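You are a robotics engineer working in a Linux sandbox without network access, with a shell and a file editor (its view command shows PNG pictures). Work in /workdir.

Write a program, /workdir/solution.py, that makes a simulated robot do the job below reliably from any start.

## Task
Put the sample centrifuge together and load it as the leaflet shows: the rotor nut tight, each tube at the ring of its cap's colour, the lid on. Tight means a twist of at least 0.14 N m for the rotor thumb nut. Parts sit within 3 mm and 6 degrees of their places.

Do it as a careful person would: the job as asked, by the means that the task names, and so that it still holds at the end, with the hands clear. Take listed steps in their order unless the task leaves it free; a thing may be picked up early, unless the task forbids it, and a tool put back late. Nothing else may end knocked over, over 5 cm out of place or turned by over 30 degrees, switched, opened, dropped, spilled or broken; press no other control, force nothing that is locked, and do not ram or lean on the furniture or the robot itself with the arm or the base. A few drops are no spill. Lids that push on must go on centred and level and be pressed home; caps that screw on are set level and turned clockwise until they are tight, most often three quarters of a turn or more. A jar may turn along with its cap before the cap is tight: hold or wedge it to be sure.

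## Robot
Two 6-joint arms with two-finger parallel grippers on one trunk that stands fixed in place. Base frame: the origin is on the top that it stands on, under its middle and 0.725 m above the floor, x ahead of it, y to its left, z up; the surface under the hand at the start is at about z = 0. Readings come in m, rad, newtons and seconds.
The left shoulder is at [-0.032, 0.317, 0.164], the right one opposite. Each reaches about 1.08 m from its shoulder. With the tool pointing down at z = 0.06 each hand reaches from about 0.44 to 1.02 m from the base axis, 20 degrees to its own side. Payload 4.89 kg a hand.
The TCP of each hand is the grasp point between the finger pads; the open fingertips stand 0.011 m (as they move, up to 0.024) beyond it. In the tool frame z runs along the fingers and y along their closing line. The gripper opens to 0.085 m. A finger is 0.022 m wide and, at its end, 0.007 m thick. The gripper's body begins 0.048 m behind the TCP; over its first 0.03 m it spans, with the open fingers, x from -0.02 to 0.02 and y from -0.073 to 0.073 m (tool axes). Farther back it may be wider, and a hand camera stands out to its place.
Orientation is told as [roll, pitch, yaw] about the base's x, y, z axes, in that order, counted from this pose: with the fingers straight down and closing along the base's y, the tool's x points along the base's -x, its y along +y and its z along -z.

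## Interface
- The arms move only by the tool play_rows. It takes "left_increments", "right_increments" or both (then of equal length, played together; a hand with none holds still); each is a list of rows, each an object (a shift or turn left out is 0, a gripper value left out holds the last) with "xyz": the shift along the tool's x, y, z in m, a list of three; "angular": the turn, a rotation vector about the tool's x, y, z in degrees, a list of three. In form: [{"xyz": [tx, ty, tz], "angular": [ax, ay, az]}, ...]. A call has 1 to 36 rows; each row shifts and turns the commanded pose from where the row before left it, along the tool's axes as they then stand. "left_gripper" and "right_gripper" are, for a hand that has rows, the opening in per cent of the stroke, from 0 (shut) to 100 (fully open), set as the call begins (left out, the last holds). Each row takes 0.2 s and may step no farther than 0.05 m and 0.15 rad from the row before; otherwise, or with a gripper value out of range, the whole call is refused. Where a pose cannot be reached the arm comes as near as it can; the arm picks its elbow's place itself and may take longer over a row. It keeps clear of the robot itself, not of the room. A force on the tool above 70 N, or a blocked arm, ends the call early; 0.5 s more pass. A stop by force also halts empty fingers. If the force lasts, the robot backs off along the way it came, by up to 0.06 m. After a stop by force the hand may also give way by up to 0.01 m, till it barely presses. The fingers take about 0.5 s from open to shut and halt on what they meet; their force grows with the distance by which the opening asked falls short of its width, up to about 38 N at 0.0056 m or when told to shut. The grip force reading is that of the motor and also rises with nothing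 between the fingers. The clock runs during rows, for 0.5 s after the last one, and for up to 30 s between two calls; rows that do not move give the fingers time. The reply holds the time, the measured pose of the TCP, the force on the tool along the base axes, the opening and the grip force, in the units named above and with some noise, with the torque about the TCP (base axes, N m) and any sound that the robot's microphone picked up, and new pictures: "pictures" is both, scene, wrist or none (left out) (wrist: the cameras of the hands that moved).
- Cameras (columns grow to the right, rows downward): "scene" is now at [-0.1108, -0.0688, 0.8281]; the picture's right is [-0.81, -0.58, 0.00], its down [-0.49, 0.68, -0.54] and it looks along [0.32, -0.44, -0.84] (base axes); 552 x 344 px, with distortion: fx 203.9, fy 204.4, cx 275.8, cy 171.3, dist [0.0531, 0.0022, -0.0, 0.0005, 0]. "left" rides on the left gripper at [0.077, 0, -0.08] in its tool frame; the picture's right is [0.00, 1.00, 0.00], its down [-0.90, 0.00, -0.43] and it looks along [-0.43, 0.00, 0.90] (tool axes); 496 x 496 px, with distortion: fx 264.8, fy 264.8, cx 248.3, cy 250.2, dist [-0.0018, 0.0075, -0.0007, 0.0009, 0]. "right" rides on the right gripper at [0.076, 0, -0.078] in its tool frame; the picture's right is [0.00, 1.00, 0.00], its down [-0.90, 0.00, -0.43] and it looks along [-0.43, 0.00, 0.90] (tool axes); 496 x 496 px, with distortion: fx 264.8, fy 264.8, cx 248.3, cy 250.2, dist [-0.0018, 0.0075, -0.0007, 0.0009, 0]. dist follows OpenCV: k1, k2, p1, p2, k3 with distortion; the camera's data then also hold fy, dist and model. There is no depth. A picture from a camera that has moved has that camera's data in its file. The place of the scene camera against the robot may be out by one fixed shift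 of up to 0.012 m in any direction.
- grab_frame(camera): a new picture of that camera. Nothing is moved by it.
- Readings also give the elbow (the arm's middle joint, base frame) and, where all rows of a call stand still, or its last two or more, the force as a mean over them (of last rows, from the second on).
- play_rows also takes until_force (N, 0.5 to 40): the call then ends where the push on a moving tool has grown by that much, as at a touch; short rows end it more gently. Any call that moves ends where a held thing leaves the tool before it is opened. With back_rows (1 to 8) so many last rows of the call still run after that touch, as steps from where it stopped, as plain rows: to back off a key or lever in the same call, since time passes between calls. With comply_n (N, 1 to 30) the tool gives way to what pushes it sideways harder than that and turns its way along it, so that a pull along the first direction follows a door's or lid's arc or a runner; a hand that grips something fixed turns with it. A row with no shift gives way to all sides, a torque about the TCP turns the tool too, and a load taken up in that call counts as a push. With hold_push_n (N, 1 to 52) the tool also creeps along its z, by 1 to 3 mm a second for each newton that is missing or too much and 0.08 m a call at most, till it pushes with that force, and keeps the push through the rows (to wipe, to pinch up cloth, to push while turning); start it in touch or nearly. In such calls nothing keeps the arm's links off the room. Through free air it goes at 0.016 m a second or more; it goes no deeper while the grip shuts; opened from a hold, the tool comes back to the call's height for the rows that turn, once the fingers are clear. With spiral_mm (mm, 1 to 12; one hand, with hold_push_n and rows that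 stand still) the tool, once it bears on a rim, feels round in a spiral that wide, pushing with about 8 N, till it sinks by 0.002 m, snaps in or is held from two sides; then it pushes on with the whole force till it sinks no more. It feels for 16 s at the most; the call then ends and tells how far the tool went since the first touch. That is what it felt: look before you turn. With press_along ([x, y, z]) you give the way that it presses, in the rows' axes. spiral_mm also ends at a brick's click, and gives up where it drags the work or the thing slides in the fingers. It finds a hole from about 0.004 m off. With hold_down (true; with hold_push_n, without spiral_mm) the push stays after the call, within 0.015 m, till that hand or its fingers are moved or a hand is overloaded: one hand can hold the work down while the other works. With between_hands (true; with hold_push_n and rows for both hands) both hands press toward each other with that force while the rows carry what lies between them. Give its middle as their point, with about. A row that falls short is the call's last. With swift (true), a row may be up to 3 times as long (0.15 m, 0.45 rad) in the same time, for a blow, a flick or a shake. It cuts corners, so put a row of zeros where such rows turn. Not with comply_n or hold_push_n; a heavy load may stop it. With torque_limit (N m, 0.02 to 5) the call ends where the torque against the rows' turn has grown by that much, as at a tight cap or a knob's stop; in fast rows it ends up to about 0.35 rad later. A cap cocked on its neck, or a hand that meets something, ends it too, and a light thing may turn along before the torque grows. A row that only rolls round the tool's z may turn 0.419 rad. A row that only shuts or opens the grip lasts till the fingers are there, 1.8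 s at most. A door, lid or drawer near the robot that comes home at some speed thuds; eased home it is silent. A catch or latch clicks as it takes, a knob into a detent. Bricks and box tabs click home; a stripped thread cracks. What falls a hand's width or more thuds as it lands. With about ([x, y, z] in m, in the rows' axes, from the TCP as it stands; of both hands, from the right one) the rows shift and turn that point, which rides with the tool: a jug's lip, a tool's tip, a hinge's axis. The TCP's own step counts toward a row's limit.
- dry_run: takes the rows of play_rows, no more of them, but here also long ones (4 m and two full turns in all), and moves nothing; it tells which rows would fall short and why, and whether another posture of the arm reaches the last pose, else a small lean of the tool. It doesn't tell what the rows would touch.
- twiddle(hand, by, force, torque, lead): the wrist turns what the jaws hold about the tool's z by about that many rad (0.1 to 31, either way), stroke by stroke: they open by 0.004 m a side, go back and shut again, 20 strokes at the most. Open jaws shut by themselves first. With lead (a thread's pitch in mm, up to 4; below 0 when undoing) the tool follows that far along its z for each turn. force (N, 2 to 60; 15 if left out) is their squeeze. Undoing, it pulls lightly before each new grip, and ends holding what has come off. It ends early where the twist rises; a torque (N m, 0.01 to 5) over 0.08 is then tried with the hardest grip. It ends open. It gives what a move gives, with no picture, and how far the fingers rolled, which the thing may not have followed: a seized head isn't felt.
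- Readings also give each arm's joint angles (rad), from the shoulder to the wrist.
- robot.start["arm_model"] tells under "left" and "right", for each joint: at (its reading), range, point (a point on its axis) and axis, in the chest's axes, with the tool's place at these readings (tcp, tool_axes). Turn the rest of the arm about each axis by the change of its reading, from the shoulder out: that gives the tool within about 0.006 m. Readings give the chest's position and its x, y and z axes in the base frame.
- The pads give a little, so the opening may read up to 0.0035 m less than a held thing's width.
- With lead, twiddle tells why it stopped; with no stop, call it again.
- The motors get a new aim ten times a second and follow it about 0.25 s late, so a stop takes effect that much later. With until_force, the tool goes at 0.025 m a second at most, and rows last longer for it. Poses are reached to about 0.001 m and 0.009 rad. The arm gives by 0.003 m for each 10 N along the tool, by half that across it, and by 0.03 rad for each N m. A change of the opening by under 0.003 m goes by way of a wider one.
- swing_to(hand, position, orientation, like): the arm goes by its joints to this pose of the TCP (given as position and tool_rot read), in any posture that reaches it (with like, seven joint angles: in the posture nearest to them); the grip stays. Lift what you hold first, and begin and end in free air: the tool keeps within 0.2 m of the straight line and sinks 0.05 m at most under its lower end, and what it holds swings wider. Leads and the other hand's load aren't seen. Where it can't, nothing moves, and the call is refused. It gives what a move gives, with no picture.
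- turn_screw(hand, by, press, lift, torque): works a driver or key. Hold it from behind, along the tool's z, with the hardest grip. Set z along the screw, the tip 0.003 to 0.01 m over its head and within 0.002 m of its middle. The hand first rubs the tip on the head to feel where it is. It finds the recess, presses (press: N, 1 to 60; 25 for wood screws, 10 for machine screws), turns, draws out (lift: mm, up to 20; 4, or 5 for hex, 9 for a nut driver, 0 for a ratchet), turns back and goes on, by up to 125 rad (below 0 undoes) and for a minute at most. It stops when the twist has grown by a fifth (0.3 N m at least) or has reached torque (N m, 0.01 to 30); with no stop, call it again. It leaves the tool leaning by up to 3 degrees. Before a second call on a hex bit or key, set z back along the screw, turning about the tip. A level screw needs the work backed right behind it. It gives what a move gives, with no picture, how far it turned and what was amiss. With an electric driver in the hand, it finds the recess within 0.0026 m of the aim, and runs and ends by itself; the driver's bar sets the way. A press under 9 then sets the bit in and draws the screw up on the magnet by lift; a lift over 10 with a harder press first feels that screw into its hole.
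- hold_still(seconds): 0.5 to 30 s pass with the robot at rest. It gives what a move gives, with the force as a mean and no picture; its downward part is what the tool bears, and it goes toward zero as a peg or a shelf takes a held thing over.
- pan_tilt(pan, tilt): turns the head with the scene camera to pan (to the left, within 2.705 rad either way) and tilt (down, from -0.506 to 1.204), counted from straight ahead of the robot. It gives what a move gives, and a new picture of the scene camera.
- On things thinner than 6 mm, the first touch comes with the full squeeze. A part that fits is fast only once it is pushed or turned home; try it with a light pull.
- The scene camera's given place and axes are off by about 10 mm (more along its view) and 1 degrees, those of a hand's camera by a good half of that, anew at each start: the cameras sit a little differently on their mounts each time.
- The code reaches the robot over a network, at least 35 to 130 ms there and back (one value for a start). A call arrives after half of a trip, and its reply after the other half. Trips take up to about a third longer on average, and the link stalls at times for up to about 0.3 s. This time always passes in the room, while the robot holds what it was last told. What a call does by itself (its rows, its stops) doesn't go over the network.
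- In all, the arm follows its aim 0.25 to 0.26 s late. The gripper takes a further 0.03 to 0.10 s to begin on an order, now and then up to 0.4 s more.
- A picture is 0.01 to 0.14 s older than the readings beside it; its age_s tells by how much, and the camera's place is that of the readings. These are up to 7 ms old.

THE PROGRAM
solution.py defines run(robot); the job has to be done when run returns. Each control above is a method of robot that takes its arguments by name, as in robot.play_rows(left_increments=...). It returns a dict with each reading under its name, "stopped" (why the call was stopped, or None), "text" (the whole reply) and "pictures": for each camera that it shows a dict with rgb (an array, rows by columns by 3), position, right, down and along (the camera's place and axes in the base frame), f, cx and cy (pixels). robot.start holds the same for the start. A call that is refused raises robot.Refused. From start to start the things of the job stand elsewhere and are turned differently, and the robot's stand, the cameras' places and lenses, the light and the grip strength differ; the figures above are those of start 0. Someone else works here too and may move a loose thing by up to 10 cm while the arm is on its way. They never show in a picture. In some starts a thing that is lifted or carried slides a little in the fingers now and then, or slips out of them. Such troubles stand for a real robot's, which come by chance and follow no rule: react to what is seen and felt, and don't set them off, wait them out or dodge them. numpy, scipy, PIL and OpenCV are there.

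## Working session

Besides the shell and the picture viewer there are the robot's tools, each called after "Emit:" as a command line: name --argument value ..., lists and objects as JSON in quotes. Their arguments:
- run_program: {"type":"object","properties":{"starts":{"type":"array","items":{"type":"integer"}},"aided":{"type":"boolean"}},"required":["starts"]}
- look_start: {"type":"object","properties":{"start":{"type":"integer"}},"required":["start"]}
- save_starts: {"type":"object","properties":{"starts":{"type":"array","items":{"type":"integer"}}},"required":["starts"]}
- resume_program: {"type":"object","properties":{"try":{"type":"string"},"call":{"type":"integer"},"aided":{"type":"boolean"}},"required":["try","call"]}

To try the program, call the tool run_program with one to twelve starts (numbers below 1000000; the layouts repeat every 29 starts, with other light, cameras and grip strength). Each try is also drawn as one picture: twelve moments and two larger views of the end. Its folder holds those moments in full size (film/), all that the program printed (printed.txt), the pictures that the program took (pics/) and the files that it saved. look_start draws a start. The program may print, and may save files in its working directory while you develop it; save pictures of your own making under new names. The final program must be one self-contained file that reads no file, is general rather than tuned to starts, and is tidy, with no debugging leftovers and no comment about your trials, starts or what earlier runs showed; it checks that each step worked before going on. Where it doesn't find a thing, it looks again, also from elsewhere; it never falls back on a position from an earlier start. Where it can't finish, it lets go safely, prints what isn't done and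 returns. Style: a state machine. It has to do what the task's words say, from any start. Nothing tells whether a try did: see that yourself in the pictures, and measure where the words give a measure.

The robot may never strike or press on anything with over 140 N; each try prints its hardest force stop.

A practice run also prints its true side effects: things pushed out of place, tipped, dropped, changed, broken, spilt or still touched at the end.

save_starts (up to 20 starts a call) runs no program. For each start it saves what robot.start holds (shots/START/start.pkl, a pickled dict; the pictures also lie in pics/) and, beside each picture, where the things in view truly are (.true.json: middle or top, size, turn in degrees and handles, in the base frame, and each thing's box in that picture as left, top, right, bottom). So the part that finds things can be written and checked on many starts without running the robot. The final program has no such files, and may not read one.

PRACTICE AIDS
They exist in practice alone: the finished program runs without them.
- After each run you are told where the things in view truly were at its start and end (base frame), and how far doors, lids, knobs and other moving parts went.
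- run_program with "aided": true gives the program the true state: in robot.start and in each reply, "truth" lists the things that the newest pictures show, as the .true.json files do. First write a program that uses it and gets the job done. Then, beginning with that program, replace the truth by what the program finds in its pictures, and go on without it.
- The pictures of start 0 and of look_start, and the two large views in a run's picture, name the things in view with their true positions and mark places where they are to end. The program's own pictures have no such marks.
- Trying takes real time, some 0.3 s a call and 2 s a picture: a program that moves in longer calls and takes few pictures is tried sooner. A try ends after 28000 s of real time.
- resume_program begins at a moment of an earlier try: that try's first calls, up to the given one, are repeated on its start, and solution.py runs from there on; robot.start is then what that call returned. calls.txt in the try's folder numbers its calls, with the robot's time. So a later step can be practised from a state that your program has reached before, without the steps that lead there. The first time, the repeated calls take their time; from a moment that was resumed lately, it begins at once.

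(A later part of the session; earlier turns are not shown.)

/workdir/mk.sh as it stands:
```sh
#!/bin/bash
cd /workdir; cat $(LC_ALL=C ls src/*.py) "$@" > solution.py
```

```bash
cd /workdir; cat src/d_room.py; cat dev/log.py
```

```text
# ---------------------------------------------------------------- the room and the moves through it

class Trouble(Exception):
    """A step did not work out."""


class NoWay(Trouble):
    """A move was not begun, as no safe way was found for it."""


class Room:
    """What the arms must keep clear of."""
    POLE = np.vstack([chain((0, 0, 0), (0, 0, 0.18), 0.05, 5), chain((0, 0, 0.2), (-0.05, 0, 0.9), 0.035, 14)])

    def __init__(self):
        self.wall = -0.5            # y of the wall at the bench's right end
        self.back = 0.62            # x of the wall behind the bench; leaflets lean on it
        self.clutter = 0.16         # what is not mapped stays below this
        self.base = None
        self.things = []
        self.nooks = []             # points known to lie in front of the leaflets
        self.holes = []             # the rack's holes that tubes were taken from

    def add(self, thing):
        self.things.append(thing)
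        if thing.sure:
            self.nooks.append(thing.xy + (thing.kind.radius + 0.015, 0))

    def vacant(self, xy, but=None):
        """Whether no mapped thing is at this point."""
        return all(apart(xy, thing.xy) > 0.8 * thing.kind.radius for thing in self.things if thing is not but)

    def remove(self, thing):
        if thing in self.things:
            self.things.remove(thing)

    def wall_gap(self, balls):
        x, y, z, radius = balls.T
        foot = np.full(len(balls), self.back - 0.235)
        for nook in self.nooks:
            if nook[0] > self.back - 0.235:
                foot = np.where(np.abs(y - nook[1]) < 0.11, np.maximum(foot, nook[0]), foot)
        leaflets = np.maximum((foot - x) * 0.81 + z * 0.59, z - 0.27)
        return float((np.minimum(np.minimum(y - self.wall, self.back + 0.02 - x), leaflets) - radius).min())

    def thing_gap(self, balls, skip=()):
        things = [thing for thing in (self.base, *self.things) if thing and thing not in skip]
        if not things or not len(balls):
            return 1.0
        x, y, radius, top = np.array([row for thing in things for row in thing.cylinders()]).T
        side = np.hypot(balls[:, :1] - x, balls[:, 1:2] - y) - radius
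        above = balls[:, 2:3] - top
        gaps = np.where((side > 0) & (above > 0), np.hypot(side, above), np.maximum(side, above))
        return float((gaps - balls[:, 3:]).min())


def shortest_path(start, goal, stations, leg):
    """A* search from start to goal by way of the stations; leg gives the poses between two, or None."""
    def distance(a, b):
        return np.linalg.norm(a.p - b.p) + 0.03 * abs(wrap(a.yaw - b.yaw)) + 0.03

    nodes, paths, queue = [start, goal, *stations], {}, [(0.0, 0.0, 0, 0)]
    for _ in range(600):
        while queue and queue[0][2] in paths:
            heapq.heappop(queue)
        if not queue:
            break
        _, cost, index, parent = heapq.heappop(queue)
        poses = leg(nodes[parent], nodes[index]) if index else []
        if poses is None:
            continue
        paths[index] = paths.get(parent, []) + poses
        if index == 1:
            return paths[index]
        for other, node in enumerate(nodes):
            if other not in paths:
                total = cost + distance(nodes[index], node)
                heapq.heappush(queue, (total + 1.5 * distance(node, goal), total, other, index))
    return None


class Rig:
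    """The robot with its newest readings, its commanded poses and safe moves."""
    SAFE = 0.008        # the least gap that a planned pose may leave

    def __init__(self, robot, room):
        self.robot, self.room = robot, room
        self.readings = dict(robot.start)
        self.arms = {hand: Arm(hand, robot.start["arm_model"][hand]) for hand in HANDS}
        self.aim = {hand: self.frame(hand) for hand in HANDS}
        self.lenses = {hand: camera_of(robot.start["pictures"][hand]).within(self.frame(hand)) for hand in HANDS}
        self.mounts = {hand: np.zeros(6) for hand in HANDS}
        self.loads = {hand: NO_BALLS for hand in HANDS}
        self.rests = {hand: self.rest_poses(self.arms[hand]) for hand in HANDS}
        self.stops = {hand: min(0.24, self.housing_angle(hand) - 0.02) for hand in HANDS}
        self.knocks = 0

    @staticmethod
    def other(hand):
        return HANDS[hand == "left"]

    @staticmethod
    def rest_poses(arm):
        """Poses high over the bench, to wait in or to pass through, each with its balls."""
        rests = []
        for angle, radius, z in itertools.product(np.radians(np.arange(-150, 151, 15)),
                                                  (0.3, 0.42, 0.55), (0.36, 0.5, 0.62)):
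            pose = Pose(point(arm.foot + radius * heading(angle), z), angle)
            body = arm.body(pose)
            if body and pose.p[0] > (-0.2 if abs(pose.p[1]) > 0.25 else 0.0):
                rests.append((pose, body.balls))
        return rests

    # readings

    def frame(self, hand):
        turn = Rotation.from_euler("xyz", self.readings[f"{hand}_tool_rot"]).as_matrix()
        return Place(np.array(self.readings[f"{hand}_position"], float), turn @ Pose(UP).axes)

    def pose(self, hand):
        _, pitch, yaw = self.readings[f"{hand}_tool_rot"]
        return Pose(np.array(self.readings[f"{hand}_position"], float), yaw, pitch)

    def width(self, hand):
        return self.readings[f"{hand}_width"]

    def force(self, hand):
        return np.array(self.readings[f"{hand}_force"], float)

    def housing_angle(self, hand):
        """How far the shoulder housing points from straight ahead toward the other arm."""
        return math.pi / 2 + self.arms[hand].side * self.readings[f"{hand}_joint angles"][0]

    def balls(self, hand):
        """The balls of an arm as it stands, with its load."""
        arm, pose = self.arms[hand], self.pose(hand)
        body = arm.body(pose, self.width(hand))
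        return np.vstack([arm.column, body.balls if body else placed(arm.HAND, pose),
                          placed(self.loads[hand], pose)])

    def view_of(self, hand, reply):
        """A hand's picture. Its camera's place is reckoned from the tool's, which reads more exactly."""
        tool = self.frame(hand)
        return View(reply["pictures"][hand], self.lenses[hand].carried_by(tool), self.mounts[hand], tool,
                    self.width(hand), hand, self.screens(hand, self.pose(hand)))

    def screens(self, hand, pose):
        """Balls for those parts of the robot that may hide the bench from a hand in this pose."""
        arm = self.arms[hand]
        body = arm.body(pose)
        return np.vstack([arm.column, self.balls(self.other(hand)), Room.POLE, *([body.shoulder] if body else [])])

    # plain moves

    def call(self, control, hand, /, **arguments):
        """Run a control; after a stop the commanded pose is the measured one."""
        reply = getattr(self.robot, control)(**arguments)
        self.readings.update(reply)
        if "out of reach" in reply["text"]:
            reply["stopped"] = reply["stopped"] or "out of reach"
        if reply["stopped"] or control != "play_rows" or {"hold_push_n", "comply_n"} & set(arguments):
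            self.aim[hand] = self.frame(hand)
        return reply

    def rows(self, hand, poses):
        """A row for the step to each pose, each with the place that it leads to."""
        places = [self.aim[hand], *(pose.frame for pose in poses)]
        steps = [place.within(before) for before, place in zip(places, places[1:])]
        return [({"xyz": step.origin.tolist(), "angular": Rotation.from_matrix(step.axes).as_rotvec(True).tolist()}, place)
                for step, place in zip(steps, places[1:])]

    def reaches(self, hand, poses):
        """Whether the controller finds all of these poses within reach, and clear of the robot itself."""
        rows = [row for row, _ in self.rows(hand, poses[::-math.ceil(len(poses) / 36)][::-1])]
        try:
            return "would fall short" not in self.robot.dry_run(**{f"{hand}_increments": rows})["text"]
        except self.robot.Refused:
            return True

    def play(self, hand, poses, opening=None, rest=0, **options):
        """Play one row to each pose, then rest for some rows. Returns the last reply."""
        steps = self.rows(hand, poses)
        steps += [({}, steps[-1][1] if steps else self.aim[hand])] * rest
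        if opening is not None:
            options[f"{hand}_gripper"] = float(np.clip(100 * opening / STROKE, 0, 100))
        pictures = options.pop("pictures", "none")
        while True:
            batch, steps = steps[:36], steps[36:]
            self.aim[hand] = batch[-1][1]
            options[f"{hand}_increments"] = [row for row, _ in batch]
            reply = self.call("play_rows", hand, pictures="none" if steps else pictures, **options)
            if reply["stopped"] or not steps:
                return reply

    def line(self, hand, goal, step=0.03):
        """Poses along the straight line from the commanded pose to the goal."""
        position, axes = self.aim[hand]
        yaw = math.atan2(-axes[0, 1], axes[1, 1])
        start = np.array([*position, yaw, math.atan2(axes[2, 0], -axes[2, 2])])
        end = np.array([*goal.p, yaw + wrap(goal.yaw - yaw), goal.pitch])
        count = math.ceil(max(np.linalg.norm(goal.p - position) / step, np.linalg.norm((end - start)[3:]) / 0.1, 1))
        return [Pose(row[:3], *row[3:]) for row in np.linspace(start, end, count + 1)[1:]]

    def slide(self, hand, goal, step=0.03, **options):
        return self.play(hand, self.line(hand, goal, step), **options)

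    def settle(self, hand, goal, spot=(0, 0, 0)):
        """Come down to the goal in stages, each making up for what a spot of the tool frame missed sideways.

        Returns how far the aim has to be shifted for that.
        """
        offset = np.zeros(3)
        for height in (0.012, 0.008, 0.004, 0.0):
            reply = self.slide(hand, goal.shifted(offset + height * UP), 0.005, until_force=6, rest=1)
            miss = (goal.p + goal.axes @ spot - self.frame(hand).at(spot)) * (1, 1, 0)
            if reply["stopped"] or np.linalg.norm(miss) < 0.0004:
                break
            offset += np.clip(0.8 * miss, -0.003, 0.003)
        return offset

    def look(self, hand, opening=None):
        """A picture of the hand's camera, with the arm at rest."""
        return self.view_of(hand, self.play(hand, [], opening, rest=2, pictures="wrist"))

    def unfold(self, hand):
        """Swing an arm that reaches over backward into the usual posture: first upright, then round to the front."""
        arm = self.arms[hand]
        turn, lean, _, bend, _, _, roll = self.readings[f"{hand}_joint angles"]
        if arm.reach(lean, bend)[0] > 0 and abs(turn) < 2:
            return
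        for share in (1.0, 0.5, 0.0):
            pose, joints = arm.tucked(share * turn, share * roll)
            self.check_arrival(hand, pose, self.call("swing_to", hand, hand=hand, position=pose.p.tolist(),
                                                     orientation=[0.0, 0.0, pose.yaw], like=joints))

    def check_arrival(self, hand, goal, reply):
        """Raise Trouble if a move through free air did not reach its goal."""
        miss, stop = np.linalg.norm(self.pose(hand).p - goal.p), reply["stopped"] or ""
        self.knocks += "blocked" in stop or "force" in stop
        if miss > 0.006:
            self.aim[hand] = self.frame(hand)
        if stop or miss > 0.012:
            raise Trouble(f"the {hand} arm did not arrive: {stop or 'it fell short'}")

    # planned moves

    def housing_gap(self, hand, body):
        """How far the shoulder housing, which hangs as low as the bowl's lip, stays short of the centrifuge.

        The arm is stiff so near its foot: a millimetre there counts as ten at the hand.
        """
        arm = self.arms[hand]
        if self.stops:
            return wrap(arm.side * bearing(body.aside) - math.pi / 2) + math.pi / 2 - self.stops[hand]
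        offset = self.room.base.place.origin - arm.foot
        along, across = offset @ body.aside, arm.side * np.cross(offset, body.aside)[2]
        if along < 0 or np.linalg.norm(offset) > 0.279:
            return 1.0
        return 10 * (math.hypot(max(along - 0.194, 0), max(across - 0.018, 0)) - 0.0838) if across > 0 else -1.0

    def gap(self, hand, pose, opening=STROKE, load=None, skip=(), low=False, others=None):
        """The smallest gap that this pose leaves.

        The fingers and the load may touch the things in skip; with low, they may near the bench.
        """
        arm, room = self.arms[hand], self.room
        body = arm.body(pose, opening)
        if body is None:
            return -1.0
        load = placed(self.loads[hand] if load is None else load, pose)
        ends, middle = np.vstack([body.fingers, load]), np.vstack([body.links, body.hand])
        balls = np.vstack([body.shoulder, middle, ends])
        high = middle if low else np.vstack([middle, ends])
        if others is None:
            others = self.arms[self.other(hand)].column
        return min(room.wall_gap(balls[:len(balls) - low * len(load)]), room.thing_gap(middle),
                   room.thing_gap(body.shoulder, [room.base]), room.thing_gap(ends, skip) + 0.008 * low,
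                   float((high[:, 2] - high[:, 3]).min()) - room.clutter + 0.015, self.housing_gap(hand, body),
                   *(each.guard_gap(np.vstack([body.hand, body.fingers])) for each in self.arms.values()),
                   arm.self_gap(body, load) - 0.008, ball_gap(balls, np.vstack([others, Room.POLE])) - 0.008)

    def route(self, hand, goal, opening, others):
        """Poses to the goal that leave a safe gap, or near a tight end a gap that grows from there on."""
        arm, start = self.arms[hand], self.pose(hand)
        ends = [(end, self.gap(hand, end, opening, others=others)) for end in (start, goal)]

        def clear(pose, least):
            near = [gap - 0.003 + 0.15 * np.linalg.norm(pose.p - end.p) for end, gap in ends]
            return self.gap(hand, pose, opening, others=others) >= max(min(least, *near), -0.9)

        def leg(first, last, least):
            poses = arm.sweep(first, last, 0.04 if least > self.SAFE else 0.02)
            return poses if all(clear(pose, least) for pose in poses) else None

        if min(gap for _, gap in ends) < -0.9:
            return None
        tops = [[end.at_height(max(end.p[2], z)) for end in (start, goal)] for z in (0.2, 0.25, 0.3, 0.36, 0.44)]
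        for least in (0.03, 0.02, self.SAFE):
            for stops in [[], *tops]:
                legs = [leg(*pair, least) for pair in zip([start, *stops], [*stops, goal])]
                if all(legs):
                    return sum(legs, [])
            if least < 0.03:
                chance = np.random.default_rng(0)
                stations = [Pose(end.p + chance.normal(0.07 * UP, 0.07), end.yaw + chance.normal(0, 0.6),
                                 end.pitch * chance.random()) for end in (start, goal) for _ in range(40)]
                stations += [*sum(tops, []), *(pose for pose, _ in self.rests[hand])]
                path = shortest_path(start, goal, [pose for pose in stations if clear(pose, least)],
                                     functools.partial(leg, least=least))
                if path:
                    return path
        return None

    def rests_clear_of(self, hand, balls):
        """Rest poses of a hand that are clear of the room and of these balls: the roomy and near ones first."""
        here = self.pose(hand).p
        rests = [(max(0.045 - ball_gap(own, balls), 0), np.linalg.norm(pose.p - here), pose)
                 for pose, own in self.rests[hand] if self.room.wall_gap(own) > 0.02]
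        for lacking, _, pose in sorted(rests, key=lambda rest: rest[:2]):
            if lacking < 0.03 and self.gap(hand, pose) > 0.02:
                yield pose

    def can_make_way(self, hand, poses, opening):
        """Whether the other arm has a rest pose that leaves room for these poses."""
        other = self.other(hand)
        return (apart(poses[0].p, self.arms[other].foot) > 0.36
                or next(self.rests_clear_of(other, self.swept(hand, poses, opening)), None) is not None)

    def swept(self, hand, poses, opening=STROKE):
        bodies = [self.arms[hand].body(pose, opening) for pose in poses]
        return np.vstack([self.arms[hand].column] + [body.balls for body in bodies if body]
                         + [placed(self.loads[hand], pose) for pose in poses])

    def make_way(self, hand, poses, opening=STROKE):
        """Move the other arm, if it is in the way of these poses. Returns whether they are free."""
        other, needed = self.other(hand), self.swept(hand, poses, opening)
        if ball_gap(self.balls(other)[len(self.arms[other].column):], needed) > 0.035:
            return True
        return self.retire(other, self.rests_clear_of(other, np.vstack([needed, self.balls(hand)])))

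    def retire(self, hand, rests):
        """Go to the first of these poses that can be reached as the other arm stands. Returns whether one could."""
        for pose in itertools.islice(rests, 8):
            path = self.route(hand, pose, self.width(hand), self.balls(self.other(hand)))
            if path and self.reaches(hand, path):
                self.follow(hand, path)
                return True
        return False

    def follow(self, hand, path, opening=None, **options):
        reply = self.play(hand, self.line(hand, path[0], 0.045) + path[1:], opening, **options)
        self.check_arrival(hand, path[-1], reply)
        return reply

    def travel(self, hand, goal, opening=None, then=(), **options):
        """Go to a pose through free air; the other arm first makes way, also for the poses that follow."""
        other = self.other(hand)
        width = self.width(hand) if opening is None else max(opening, self.width(hand))
        path = self.route(hand, goal, width, self.arms[other].column)
        if path is None:
            raise NoWay(f"no way for the {hand} arm")
        if not self.make_way(hand, [*path[::2], goal, *then], width):
            self.step_aside(hand, [goal, *then], width)
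            path = self.route(hand, goal, width, self.balls(other))
            if path is None:
                raise NoWay(f"the {other} arm is in the way")
        if not self.reaches(hand, [*path, *then]):
            raise NoWay(f"the {hand} arm would fall short")
        return self.follow(hand, path, opening, **options)

    def step_aside(self, hand, poses, opening):
        """Draw this arm back so that the other one can get out of the way of these poses."""
        if self.make_way(hand, poses, opening):
            return
        homes = [pose for pose in self.rests_clear_of(hand, self.balls(self.other(hand))) if pose.p[0] > 0.25]
        self.retire(hand, sorted(homes, key=lambda pose: self.arms[hand].side * pose.p[1]))
        if not self.make_way(hand, poses, opening):
            raise NoWay(f"the {self.other(hand)} arm cannot make way")

    def look_from(self, hand, pose, opening=None, then=()):
        reply = self.travel(hand, pose, opening, then, rest=2, pictures="wrist")
        return self.view_of(hand, reply)



import pickle, time, traceback
np.set_printoptions(precision=4, suppress=True, linewidth=200)
class Tap:
    def __init__(s, robot, out):
        s._r, s._out, s.n, s.start, s.Refused, s.t = robot, out, 0, robot.start, robot.Refused, 0
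    def __getattr__(s, name):
        def call(**kw):
            rep = getattr(s._r, name)(**kw); s.n += 1; s.t = rep.get('time', s.t); s.last = rep
            if name == 'dry_run':
                s.n -= 0
                if 'short' in rep['text']: s._out.write(f"    #{s.n} dry {rep['text'][:250]}\n")
                return rep
            h = kw.get('hand') or ('left' if 'left_increments' in kw else 'right')
            odd = [l for l in rep['text'].split('\n') if not l.startswith(('left_', 'right_', 'chest', 'head', 'time', 'truth', 'left joints', 'right joints', 'stops so far')) and 'picture' not in l[:40] and l.strip()]
            if any(w in ' '.join(odd) for w in ('leant', 'struck', 'thud', 'heard', 'sound', 'left the', 'blocked', 'above 70')): print(f'#{s.n}', ' | '.join(odd)[:140])
            opts = {k: v for k, v in kw.items() if not k.endswith('increments') and k not in ('pictures', 'press_along')}
            s._out.write(f"    #{s.n} {h[0]} {len(kw.get(h + '_increments', []))} {opts or ''} p{np.array(rep[h + '_position'])} r{np.round(rep[h + '_tool_rot'], 3)} w{rep[h + '_width']} F{rep[h + '_force']} e{np.round(1000 * (rep[h + '_position'] - s.rig.aim[h][0]), 1)} {' | '.join(odd)[:330]}\n")
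            return rep
        return call
def snapshot(job, name):
    room, rig = job.room, job.rig
    T = lambda t: t and (t.kind.name, tuple(t.place), t.score, t.colour)
    return dict(state=name, room=dict(wall=room.wall, back=room.back, clutter=room.clutter, nooks=list(room.nooks), holes=list(room.holes)), base=T(room.base), things=[T(t) for t in room.things],
                mounts=dict(rig.mounts), lenses={h: tuple(x) for h, x in rig.lenses.items()}, hands=list(job.scout.hands), steps=[(s.kind.name, s.ring) for s in job.steps],
                rotor=job.rotor and tuple(job.rotor), colours=job.ring_colours, hand=job.hand, held=job.held and tuple(job.held), losses={k.name: list(x) for k, x in job.losses.items()}, tight=job.tight,
                plan=job.plan and (job.plan.hand, T(job.plan.thing), tuple(job.plan.pose), job.plan.direct), goal=job.goal and tuple(job.goal))
def restored(robot, S):
    K = {k.name: k for k in KINDS}; T = lambda t: t and Thing(K[t[0]], Place(*t[1]), t[2], t[3])
    robot.start['arm_model'] = S['arm_model']; robot.start['pictures'] = {h: dict(position=[0, 0, 0], right=[1, 0, 0], down=[0, 1, 0], along=[0, 0, 1]) for h in HANDS}
    job = Job(robot); room, rig = job.room, job.rig
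    vars(room).update(S['room']); room.base = T(S['base']); room.things = [T(t) for t in S['things']]
    rig.mounts = S['mounts']; rig.lenses = {h: Place(*x) for h, x in S['lenses'].items()}; rig.stops = None; job.scout.hands = S['hands']
    job.steps = [Step(K[n], r) for n, r in S['steps']]; job.rotor = S['rotor'] and Place(*S['rotor']); job.ring_colours = S['colours']; job.hand = S['hand']; job.losses.update({K[n]: x for n, x in S.get('losses', {}).items()}); job.tight = S['tight']
    job.scout.bare = S['bare'].astype(np.float32) * 0.001; job.goal = S['goal'] and Pose(*S['goal'])
    if S['plan']:
        t = T(S['plan'][1]); t = next((x for x in room.things if apart(x.xy, t.xy) < 1e-6), t); job.plan = Plan(0, S['plan'][0], t, Pose(*S['plan'][2]), S['plan'][3])
    if S['held']: job.take_up(Place(*S['held']))
    job.begin = lambda: State[S['state'].upper()]
    return job
SNAP = None
def hook(job, say): pass
def run(robot):
    snaps = {}
    out = open('log.txt', 'w'); tap = Tap(robot, out); job = restored(tap, SNAP) if SNAP else Job(tap); tap.rig = job.rig; views = []; now = {}
    def say(*a): out.write(' '.join(str(x) for x in a) + '\n'); out.flush()
    orig = job.rig.view_of
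    def view_of(hand, reply):
        v = orig(hand, reply)
        views.append(dict(n=tap.n, hand=hand, tool=tuple(v.tool), given=tuple(v.given), opening=v.opening, mount=v.mount, state=now.get('state'), step=now.get('step'),
                          held=None if job.held is None else tuple(job.held), rotor=None if job.rotor is None else tuple(job.rotor), truth=reply.get('truth'),
                          thing=job.plan and tuple(job.plan.thing.place), picture={k: x for k, x in v.picture.items() if k != 'rgb'}, screens=v.screens))
        return v
    job.rig.view_of = view_of
    hook(job, say)
    def wrapped(name):
        f = getattr(job, name)
        def g():
            now['state'], now['step'] = name, str(job.steps[0]) if job.steps else ''
            snaps[tap.n] = snapshot(job, name)
            say(f'{name.upper()} [{now["step"]}] #{tap.n} t={tap.t:.0f} cpu={time.process_time():.0f}')
            try: r = f()
            except Exception as e:
                say('  TROUBLE', e)
                if not isinstance(e, Trouble): print('CRASH', traceback.format_exc()[-700:])
                raise
            if name in ('search', 'inspect'): say('  cands', [(*np.round(t.xy, 4).tolist(), t.lying and round(bearing(t.place.axes[:, 2]), 2), round(t.score, 2)) for t in job.candidates()])
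            if name in ('locate', 'measure', 'survey'):
                say('  wall', job.room.wall, 'base', job.room.base.place.origin, job.room.base.place.yaw, [(t.kind.name, t.colour, *np.round(t.xy, 3).tolist(), round(t.score, 2)) for t in job.room.things])
            if name == 'calibrate': say('  mounts', job.rig.mounts)
            if name == 'choose' and r is State.APPROACH: p = job.plan; say('  plan', round(p.cost, 2), p.hand, p.thing.xy, p.thing.colour, round(p.pose.yaw, 2), p.pose.pitch, p.direct)
            return r
        return g
    for st in State:
        if st is not State.END: setattr(job, st.name.lower(), wrapped(st.name.lower()))
    G = globals(); fit0, in_hand0, is_home0 = G['fit'], G['in_hand'], G['is_home']
    last = {}
    def fit1(vs, kind, place, *a, **k):
        r = last['r'] = fit0(vs, kind, place, *a, **k); return r
    def is_home1(vs, kind, seat, colour):
        ok = is_home0(vs, kind, seat, colour); r = last['r']
        say('  home', ok, kind.name, 'd', np.round(1000 * (r.place.origin - seat.origin), 1), 'z %.3f match %.2f shown %.2f' % (seat.origin[2], r.match, r.shown)); return ok
    G['is_home'] = is_home1
    spot0 = job.scout.spot
    def spot1(view, thing):
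        p = spot0(view, thing)
        say('  spot', None if p is None else (np.round(p.origin, 4).tolist(), np.round(1000 * (p.origin - thing.place.origin), 1).tolist(), round(fit0([view], thing.kind, p, np.zeros(6), reaches=(1.5,)).match, 2)))
        if p is not None and apart(p.origin, thing.place.origin) > 0.008: print(f'#{tap.n} moved', thing.kind.name, np.round(1000 * (p.origin - thing.place.origin)))
        return p
    job.scout.spot = spot1
    def in_hand1(view, kind, held):
        now['quiet'] = True; r = in_hand0(view, kind, held); now['quiet'] = False
        d = np.round(1000 * (r.place.at(kind.hold * UP) - held.at(kind.hold * UP)), 1); turn = np.round(Rotation.from_matrix(r.place.axes @ held.axes.T).as_rotvec(), 3)
        say('  in_hand', kind.name, 'd', d, 'turn', turn, 'match %.2f' % r.match)
        if np.abs(d).max() > 2.5 or np.abs(turn).max() > 0.05: print(f'#{tap.n} slid', kind.name, d, turn[1], '%.2f' % r.match)
        return r
    G['fit'], G['in_hand'] = fit1, in_hand1
    try: job.run()
    except Exception: print(traceback.format_exc()[-900:])
    finally:
        G['fit'], G['in_hand'], G['is_home'] = fit0, in_hand0, is_home0
        say('END', tap.n, tap.t); print('calls', tap.n, 'time', tap.t, 'pics', len(views), 'cpu', round(time.process_time()), 'MB', __import__('resource').getrusage(0).ru_maxrss // 1024)
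        pickle.dump(views, open('views.pkl', 'wb')); job.scout.clearance(np.zeros((1, 2))); pickle.dump((snaps, np.minimum(job.scout.bare * 1000, 255).astype(np.uint8), robot.start['arm_model']), open('snaps.pkl', 'wb')); out.close()
```

```bash
cd /workdir; cat src/f_scout.py src/c_view.py
```

```text
# ---------------------------------------------------------------- searching the bench

LENS_AXIS = np.array([-0.43, 0.0, 0.9026])
LENS_DOWN = np.array([-0.9026, 0.0, -0.43])


def aimed_at(target, distance, yaw, pitch, aside=0.0):
    """The tool pose whose camera has the target in the middle of its picture, or aside of it and a little higher."""
    pose = Pose(np.asarray(target, float), yaw, pitch)
    ray = LENS_AXIS + (0, aside, 0) - 0.6 * abs(aside) * LENS_DOWN
    return pose.shifted(-pose.axes @ (LENS + distance * ray / np.linalg.norm(ray)))


def eye_of(pose):
    return pose.p + pose.axes @ LENS


class Scout:
    """Looks for parts, each time from the camera pose that shows most of what is still unknown."""
    XS, YS = np.arange(-0.06, 0.66, 0.003), np.arange(-1.2, 0.75, 0.003)

    def __init__(self, rig):
        self.rig, self.room = rig, rig.room
        self.hands = list(HANDS)        # those whose cameras can be trusted
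        self.views = []
        self.bare = np.zeros((len(self.XS), len(self.YS)), np.float32)
        self.unnoted = []
        self.cells = grid(np.arange(0.0, 0.61, 0.02), np.arange(-1.2, 0.73, 0.02), 0.02).reshape(-1, 3)
        self.posts = []                 # viewpoints: hand, pose and how well each cell shows
        self.taken = Counter()          # how often each has served
        for hand, x, y, yaw in itertools.product(HANDS, (0.12, 0.22, 0.32, 0.42), np.arange(-1.0, 0.65, 0.1),
                                                 np.radians(np.arange(-180, 180, 45))):
            pose = Pose(np.array([x, y, 0.29]), yaw, 0.25)
            if rig.arms[hand].body(pose):
                self.posts.append((hand, pose, self.sight(pose, self.cells)))

    @staticmethod
    def sight(pose, points):
        """How well each point shows from this pose, from 0 to 1, if nothing is in between."""
        local = (points - pose.p) @ pose.axes - LENS
        depth = np.maximum(local @ LENS_AXIS, 1e-3)
        across, down = np.abs(local[:, 1]) / depth, local @ LENS_DOWN / depth
        framed = (across < 0.82) & (down > -0.82) & ((down < 0.08) | (down < 0.5) & (across < 0.24))
        return (framed * np.clip((0.58 - np.linalg.norm(local, axis=1)) / 0.2, 0, 0.8)).astype(np.float32)

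    def interest(self, xy, radius):
        """Weights of the bench's cells: 1 round this point, and less farther off."""
        distance = np.linalg.norm(self.cells[:, :2] - xy, axis=1)
        return np.where(distance < radius, 1.0, 0.2 * (radius / np.maximum(distance, radius)) ** 2)

    def next_view(self, unseen, doubts, views):
        """Take the most telling picture and lower the weights in unseen by what it showed.

        A doubtful thing counts where the pose shows it from another side than the views did.
        A viewpoint that has served before counts for less.
        """
        rig, room = self.rig, self.room
        unseen[self.cells[:, 1] < room.wall + 0.02] = 0
        tops = np.array([thing.place.at(thing.kind.height * UP) for thing in doubts]).reshape(-1, 3)
        eyes = [np.array([view.eye for view in views if view.shows(top[None])]).reshape(-1, 3) for top in tops]
        tall = [(*thing.xy, 0.05, 0.09) for thing in (room.base, *room.things) if thing and thing.kind.radius > 0.08]

        def gain(post, screens=None):
            _, pose, sight = self.posts[post]
            eye, shown = eye_of(pose), self.sight(pose, tops)
            if screens is not None:
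                sight = sight * ~hidden(eye, self.cells, np.vstack([screens, *tall]))
                shown = shown * ~hidden(eye, tops, screens)
            fresh = [not (np.linalg.norm(earlier - eye, axis=1) < 0.13).any() for earlier in eyes]
            return float(sight @ unseen + 40 * shown @ fresh) * 0.7 ** self.taken[post], sight

        choices = []
        for post in sorted(range(len(self.posts)), key=lambda post: -gain(post)[0]):
            hand, pose, _ = self.posts[post]
            if len(choices) < 40 and hand in self.hands and rig.gap(hand, pose) > 0.025:
                choices.append((*gain(post, rig.screens(hand, pose)), post))
        for _, sight, post in sorted(choices, key=lambda choice: -choice[0])[:8]:
            hand, pose, _ = self.posts[post]
            self.taken[post] += 1
            try:
                view = rig.look_from(hand, pose, STROKE)
            except NoWay:
                continue
            unseen *= 1 - sight
            return self.note(view)
        raise Trouble("no viewpoint can be reached")

    def search(self, wanted, unseen, limit, views=(), accept=lambda thing: True, finders=(find,)):
        """Take up to limit pictures, till the wanted number of each kind is sure. Returns the best finds."""
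        def sighting(view, kind):
            return view, [thing for finder in finders for thing in finder(view, kind)]

        views = [view for view in views if view.hand in self.hands]
        sightings = {kind: [sighting(view, kind) for view in views] for kind in wanted}
        for taken in itertools.count():
            found = [thing for kind, count in wanted.items()
                     for thing in list(filter(accept, fuse(sightings[kind], kind)))[:count]]
            doubts = [thing for thing in found if not thing.sure]
            if taken == limit or len(found) - len(doubts) == sum(wanted.values()):
                return found
            views.append(self.next_view(unseen, doubts, views))
            for kind in wanted:
                sightings[kind].append(sighting(views[-1], kind))

    def poses_round(self, hand, target, framings, pitches):
        """For each framing (least distance, aside) a pose that shows the target, from sides as unlike as may be."""
        rig, arm, chosen = self.rig, self.rig.arms[hand], []
        rim = target + circle(0.07, 0.0, 6)
        posts = np.vstack([Room.POLE, *(each.column for each in rig.arms.values())])

        def novelty(yaw, pitch):
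            return min((math.hypot(wrap(yaw - other.yaw), 2 * (pitch - other.pitch)) for other in chosen), default=1)

        for least, aside in framings:
            choices = []
            for yaw, pitch in itertools.product(np.radians(np.arange(-180, 180, 20)), pitches):
                for farther in (0.0, 0.03, 0.06, 0.1, 0.14):
                    pose = aimed_at(target, least + farther, yaw, pitch, aside)
                    if rig.gap(hand, pose) > 0.022 and not hidden(
                            eye_of(pose), rim, np.vstack([arm.body(pose).shoulder, posts])).any():
                        choices.append((novelty(yaw, pitch) * (1 - 4 * farther), pose))
                        break
            chosen += [max(choices, key=lambda choice: choice[0])[1]] if choices else []
        return sorted(chosen, key=lambda pose: arm.body(pose).roll)

    def views_round(self, hand, target, framings, pitches):
        views = []
        for pose in self.poses_round(hand, target, framings, pitches):
            try:
                views.append(self.note(self.rig.look_from(hand, pose, STROKE)))
            except NoWay:
                continue
        return views

    def calibrate(self, hand, rotor):
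        """Find how the hand's camera sits on its mount, from pictures of the rotor. Returns whether it worked."""
        framings = ((0.2, 0.0), (0.2, 0.0), (0.24, 0.45), (0.24, -0.45), (0.4, 0.4), (0.4, -0.4))
        views = self.views_round(hand, rotor.at(0.008 * UP), framings, (0.55, 0.2, -0.2))
        mount = mount_from(views, rotor)
        if mount is None:
            return False
        self.rig.mounts[hand] = mount
        for view in self.views:
            if view.hand == hand:
                view.remount(mount)
        return True

    def views_over(self, hand, target, afresh):
        """Pictures of something on the centrifuge: from where the hand is, or afresh from other sides."""
        views = self.views_round(hand, target, [(0.17, 0.0)] * 2, (0.3, 0.0)) if afresh else []
        return views or [self.rig.look(hand, STROKE)]

    def close_views(self, target, distance, pitches):
        """Pictures of a point from two sides, by the hand that is best placed for it."""
        for hand in sorted(self.hands, key=lambda hand: abs(apart(self.rig.arms[hand].foot, target) - 0.55)):
            views = self.views_round(hand, target, [(distance, 0.0)] * 2, pitches)
            if views:
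                return views
        raise NoWay("no viewpoint can be reached")

    def spindle(self):
        """The centrifuge's place, its x along the tang, from pictures taken straight over it."""
        guess = self.room.base.place
        views = self.close_views(guess.at(0.11 * UP), 0.19, (0.445,))
        middle = fit(views, BASE, guess, (0.003, 0.003, 0.001, 0, 0, 0), reaches=(7, 4, 2.5)).place.origin
        fits = [fit(views, BASE, Place.upright(middle, middle[2], yaw), (0.001, 0.001, 0.001, 0, 0, 0.1))
                for yaw in np.radians(np.arange(0, 180, 6))]
        best = max(fits, key=lambda each: each.match)
        if best.match < 0.5:
            raise Trouble("the spindle is not where it seemed to be")
        return best.place

    def confirm(self, thing):
        """The place of a doubtful thing, if close pictures from two sides agree on it."""
        views = self.close_views(thing.place.at(thing.kind.hold * UP), 0.18, (0.445, 0.2, 0.0))
        fits = sorted((remeasured(view, thing) for view in views), key=lambda each: -each.match)
        agreed = apart(fits[0].place.origin, fits[-1].place.origin) < 0.003
        return fits[0].place if agreed and fits[0].match > 0.55 and fits[-1].match > 0.42 else None

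    def spot(self, view, thing):
        """Where a close picture shows this thing: at its mapped place, or else at one near it that is not mapped."""
        finds = [each for each in (find_lying if thing.lying else find)(view, thing.kind, thing.xy, 0.13)
                 if each.colour == thing.colour and self.room.vacant(each.xy, thing)]
        near = [each for each in finds if apart(each.xy, thing.xy) < 0.012]
        seen = max((remeasured(view, each) for each in (thing, *near[:1])), key=lambda each: each.match)
        if seen.match > (0.42 if near else 0.5):
            return seen.place
        moved = (remeasured(view, each) for each in finds if each.score > 0.45)
        return next((seen.place for seen in moved if seen.match > 0.55), None)

    def odds(self, view, cells):
        """How likely a fallen part shows at these cells: most where the bench was bare, never behind the centrifuge."""
        behind = hidden(view.eye, cells.reshape(-1, 3), np.array([[*self.room.base.xy, 0.06, 0.1]]))
        bare = cv2.blur(np.float32(self.clearance(cells) > 0), (15, 15))
        return np.clip(2 * bare, 0.5, 1) * ~behind.reshape(bare.shape)

    def note(self, view):
        self.views.append(view)
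        self.unnoted.append(view)
        return view

    def clearance(self, points):
        """How far round each point the bench is bare, in the picture that shows most of it so.

        The bench is what is plain and grey, and all of a piece over a wide area.
        """
        while self.unnoted:
            view, cells = self.unnoted.pop(), grid(self.XS, self.YS, 0.0)
            if view.hand in self.hands:
                rgb, seen = view.colours(cells)
                plain = seen & (view.roughness(cells) < 0.09) & (chroma(rgb)[1] < 0.3) & (rgb.mean(-1) > 0.25)
                plain &= np.linalg.norm(cells - view.eye, axis=2) < 0.6
                free = 0.003 * distance_transform_edt(np.pad(plain, 1))[1:-1, 1:-1]
                pieces, _ = label(free > 0.005)
                bench = (np.bincount(pieces.ravel()) > 0.012 / 0.003 ** 2)[pieces] & (pieces > 0)
                self.bare = np.maximum(self.bare, free * maximum_filter(bench, 3))
        rows, columns = (np.searchsorted(axis[:-1], points[..., i]) for i, axis in enumerate((self.XS, self.YS)))
        return self.bare[rows, columns]

# ---------------------------------------------------------------- pictures

def camera_of(picture):
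    """The place that a picture gives for its camera."""
    u, _, vt = np.linalg.svd(np.column_stack([picture[k] for k in ("right", "down", "along")]))
    return Place(np.array(picture["position"], float), u @ vt)


def doubled_edges(tones, faint):
    """Twice the direction across the edges of a picture, as two parts of a vector that is near 1 at clear edges."""
    along_columns, along_rows = (cv2.Sobel(tones, cv2.CV_32F, *order, scale=1 / 8) for order in ((1, 0), (0, 1)))
    real, imaginary = (along_columns ** 2 - along_rows ** 2).sum(2), (2 * along_columns * along_rows).sum(2)
    return np.array([real, imaginary]) / (np.hypot(real, imaginary) + faint)


def derived(method):
    """A property for a large image that is worked out on demand and kept for the last few views only."""
    return property(functools.lru_cache(maxsize=6)(method))


class View:
    """A picture and its camera. mount is the camera's shift and turn from its given place."""

    def __init__(self, picture, given, mount=(0.0,) * 6, tool=None, opening=STROKE, hand=None, screens=NO_BALLS):
        self.picture, self.given, self.tool = picture, given, tool
        self.opening, self.hand, self.screens = opening, hand, screens
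        self.remount(np.array(mount))

    def remount(self, mount):
        self.mount = mount
        self.eye, self.axes = self.given.changed(mount)
        self.open_to_view = self.without_gripper()

    @derived
    def rgb(self):
        """The picture without its colour cast, the plain grey of the bench being about 1."""
        rgb = np.asarray(self.picture["rgb"], np.float32)
        pixels = rgb[::4, ::4].reshape(-1, 3)
        high, low = pixels.max(1), pixels.min(1)
        grey = pixels[(high > 50) & (high < 250) & (low > 0.68 * high)]
        if len(grey) < 100:
            return rgb / 128
        level = grey.mean(1, keepdims=True)
        return (rgb / (np.median(grey / level, axis=0) * np.median(level))).astype(np.float32)

    @derived
    def tones(self):
        return cv2.GaussianBlur(np.sqrt(self.rgb + 0.05), (0, 0), 0.7)

    @derived
    def edges(self):
        return [cv2.GaussianBlur(part * self.open_to_view, (0, 0), 1.2) for part in doubled_edges(self.tones, 2e-4)]

    def without_gripper(self):
        """Mask of the pixels that the hand's own fingers leave free."""
        mask = np.ones(np.shape(self.picture["rgb"])[:2], np.uint8)
        mask[:4] = 0
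        if self.tool is not None:
            origin, axes = self.tool
            half = self.opening / 2
            tip = TIP - 0.0125 * max(0.0, (self.opening - 0.03) / 0.055) ** 2
            pad = [(0.0115, half - 0.0005, tip + 0.001), (0.0115, half + 0.009, tip + 0.001),
                   (0.0115, half - 0.0005, tip - 0.04), (0.014, half + 0.024, tip - 0.04)]
            knuckle = [(0.02, half - 0.002, tip - 0.042), (0.02, half + 0.028, tip - 0.042),
                       (0.02, 0.0, -0.06), (0.02, 0.08, -0.06)]
            palm = [(0.02, 0.0, -0.046), (0.02, 0.03, -0.046), (0.03, 0.0, -0.09), (0.03, 0.05, -0.09)]
            for part, side in itertools.product((pad, knuckle, palm), (1, -1)):
                corners = np.vstack([np.multiply(part, (x, side, 1)) for x in (1, -1)])
                pixels = self.project(corners @ axes.T + origin).astype(np.int32)
                cv2.fillConvexPoly(mask, cv2.convexHull(pixels), 0)
        return cv2.erode(mask, np.ones((5, 5), np.uint8), borderValue=0)

    def project(self, points, camera=None):
        """Pixels (column, row) of points of the base frame."""
        eye, axes = camera or (self.eye, self.axes)
        local = (points - eye) @ axes
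        depth = np.maximum(local[..., 2], 0.2 * np.hypot(local[..., 0], local[..., 1]) + 1e-6)
        x, y = local[..., 0] / depth, local[..., 1] / depth
        picture = self.picture
        k1, k2, p1, p2, k3 = picture.get("dist", np.zeros(5))
        r2 = np.minimum(x * x + y * y, 4.0)
        gain = 1 + r2 * (k1 + r2 * (k2 + r2 * k3))
        column = picture["f"] * (x * gain + 2 * p1 * x * y + p2 * (r2 + 2 * x * x))
        row = picture.get("fy", picture["f"]) * (y * gain + p1 * (r2 + 2 * y * y) + 2 * p2 * x * y)
        return np.stack([column + picture["cx"], row + picture["cy"]], axis=-1)

    def ground(self, pixel, z):
        """The point at height z that a pixel shows, neglecting the slight distortion."""
        picture = self.picture
        ray = self.axes @ [(pixel[0] - picture["cx"]) / picture["f"],
                           (pixel[1] - picture["cy"]) / picture["f"], 1.0]
        return self.eye + ray * (z - self.eye[2]) / min(ray[2], -1e-3)

    def free(self, pixels):
        """Whether these pixels lie in the picture and clear of the fingers."""
        rows, columns = self.open_to_view.shape
        column = np.clip(np.rint(pixels[..., 0]), 0, columns - 1).astype(int)
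        row = np.clip(np.rint(pixels[..., 1]), 0, rows - 1).astype(int)
        return self.open_to_view[row, column] > 0

    def shows(self, points):
        """Whether all of these points are in view, with no part of the robot before them."""
        return self.free(self.project(points)).all() and not hidden(self.eye, points, self.screens).any()

    def roughness(self, points):
        """The strength of the picture's edges at a two-dimensional array of points."""
        pixels = self.project(points).astype(np.float32)
        left, right, above, below = (cv2.remap(self.tones, pixels + np.float32(step), None, cv2.INTER_LINEAR)
                                     for step in ((-1.5, 0), (1.5, 0), (0, -1.5), (0, 1.5)))
        return np.sqrt(((right - left) ** 2 + (below - above) ** 2).sum(-1))

    def colours(self, points):
        """Colours at a two-dimensional array of points, and whether each is in view."""
        pixels = self.project(points).astype(np.float32)
        return cv2.remap(self.rgb, pixels[..., 0], pixels[..., 1], cv2.INTER_LINEAR), self.free(pixels)


def grid(xs, ys, z):
    x, y = np.meshgrid(xs, ys, indexing="ij")
    return np.stack([x, y, np.full_like(x, z)], axis=-1)


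def side_wall(views):
    """y of the wall at the bench's right end: where long runs of the wall's blue begin."""
    ys = np.arange(-0.3, -1.5, -0.004)
    points = grid(np.arange(-0.04, 0.58, 0.008), ys, 0.0)
    starts = []
    for view in views:
        rgb, seen = view.colours(points)
        blue = seen & (rgb[..., 0] < 0.4 * rgb[..., 2]) & (rgb[..., 2] > 0.12)
        long_run = np.lib.stride_tricks.sliding_window_view(blue, 14, axis=1).all(axis=2)
        found = ys[long_run.argmax(axis=1)[long_run.any(axis=1)]]
        if len(found) >= 8:
            starts.append(np.sort(found)[-6])
    return max(starts, default=None)
```

```bash
cd /workdir; ./mk.sh dev/log.py; python3 -c "import ast;ast.parse(open('solution.py').read())"; wc -l solution.py; free -m
```

```text
2448 solution.py
               total        used        free      shared  buff/cache   available
Mem:            3987         379        3314          13         525        3608
Swap:              0           0           0
```

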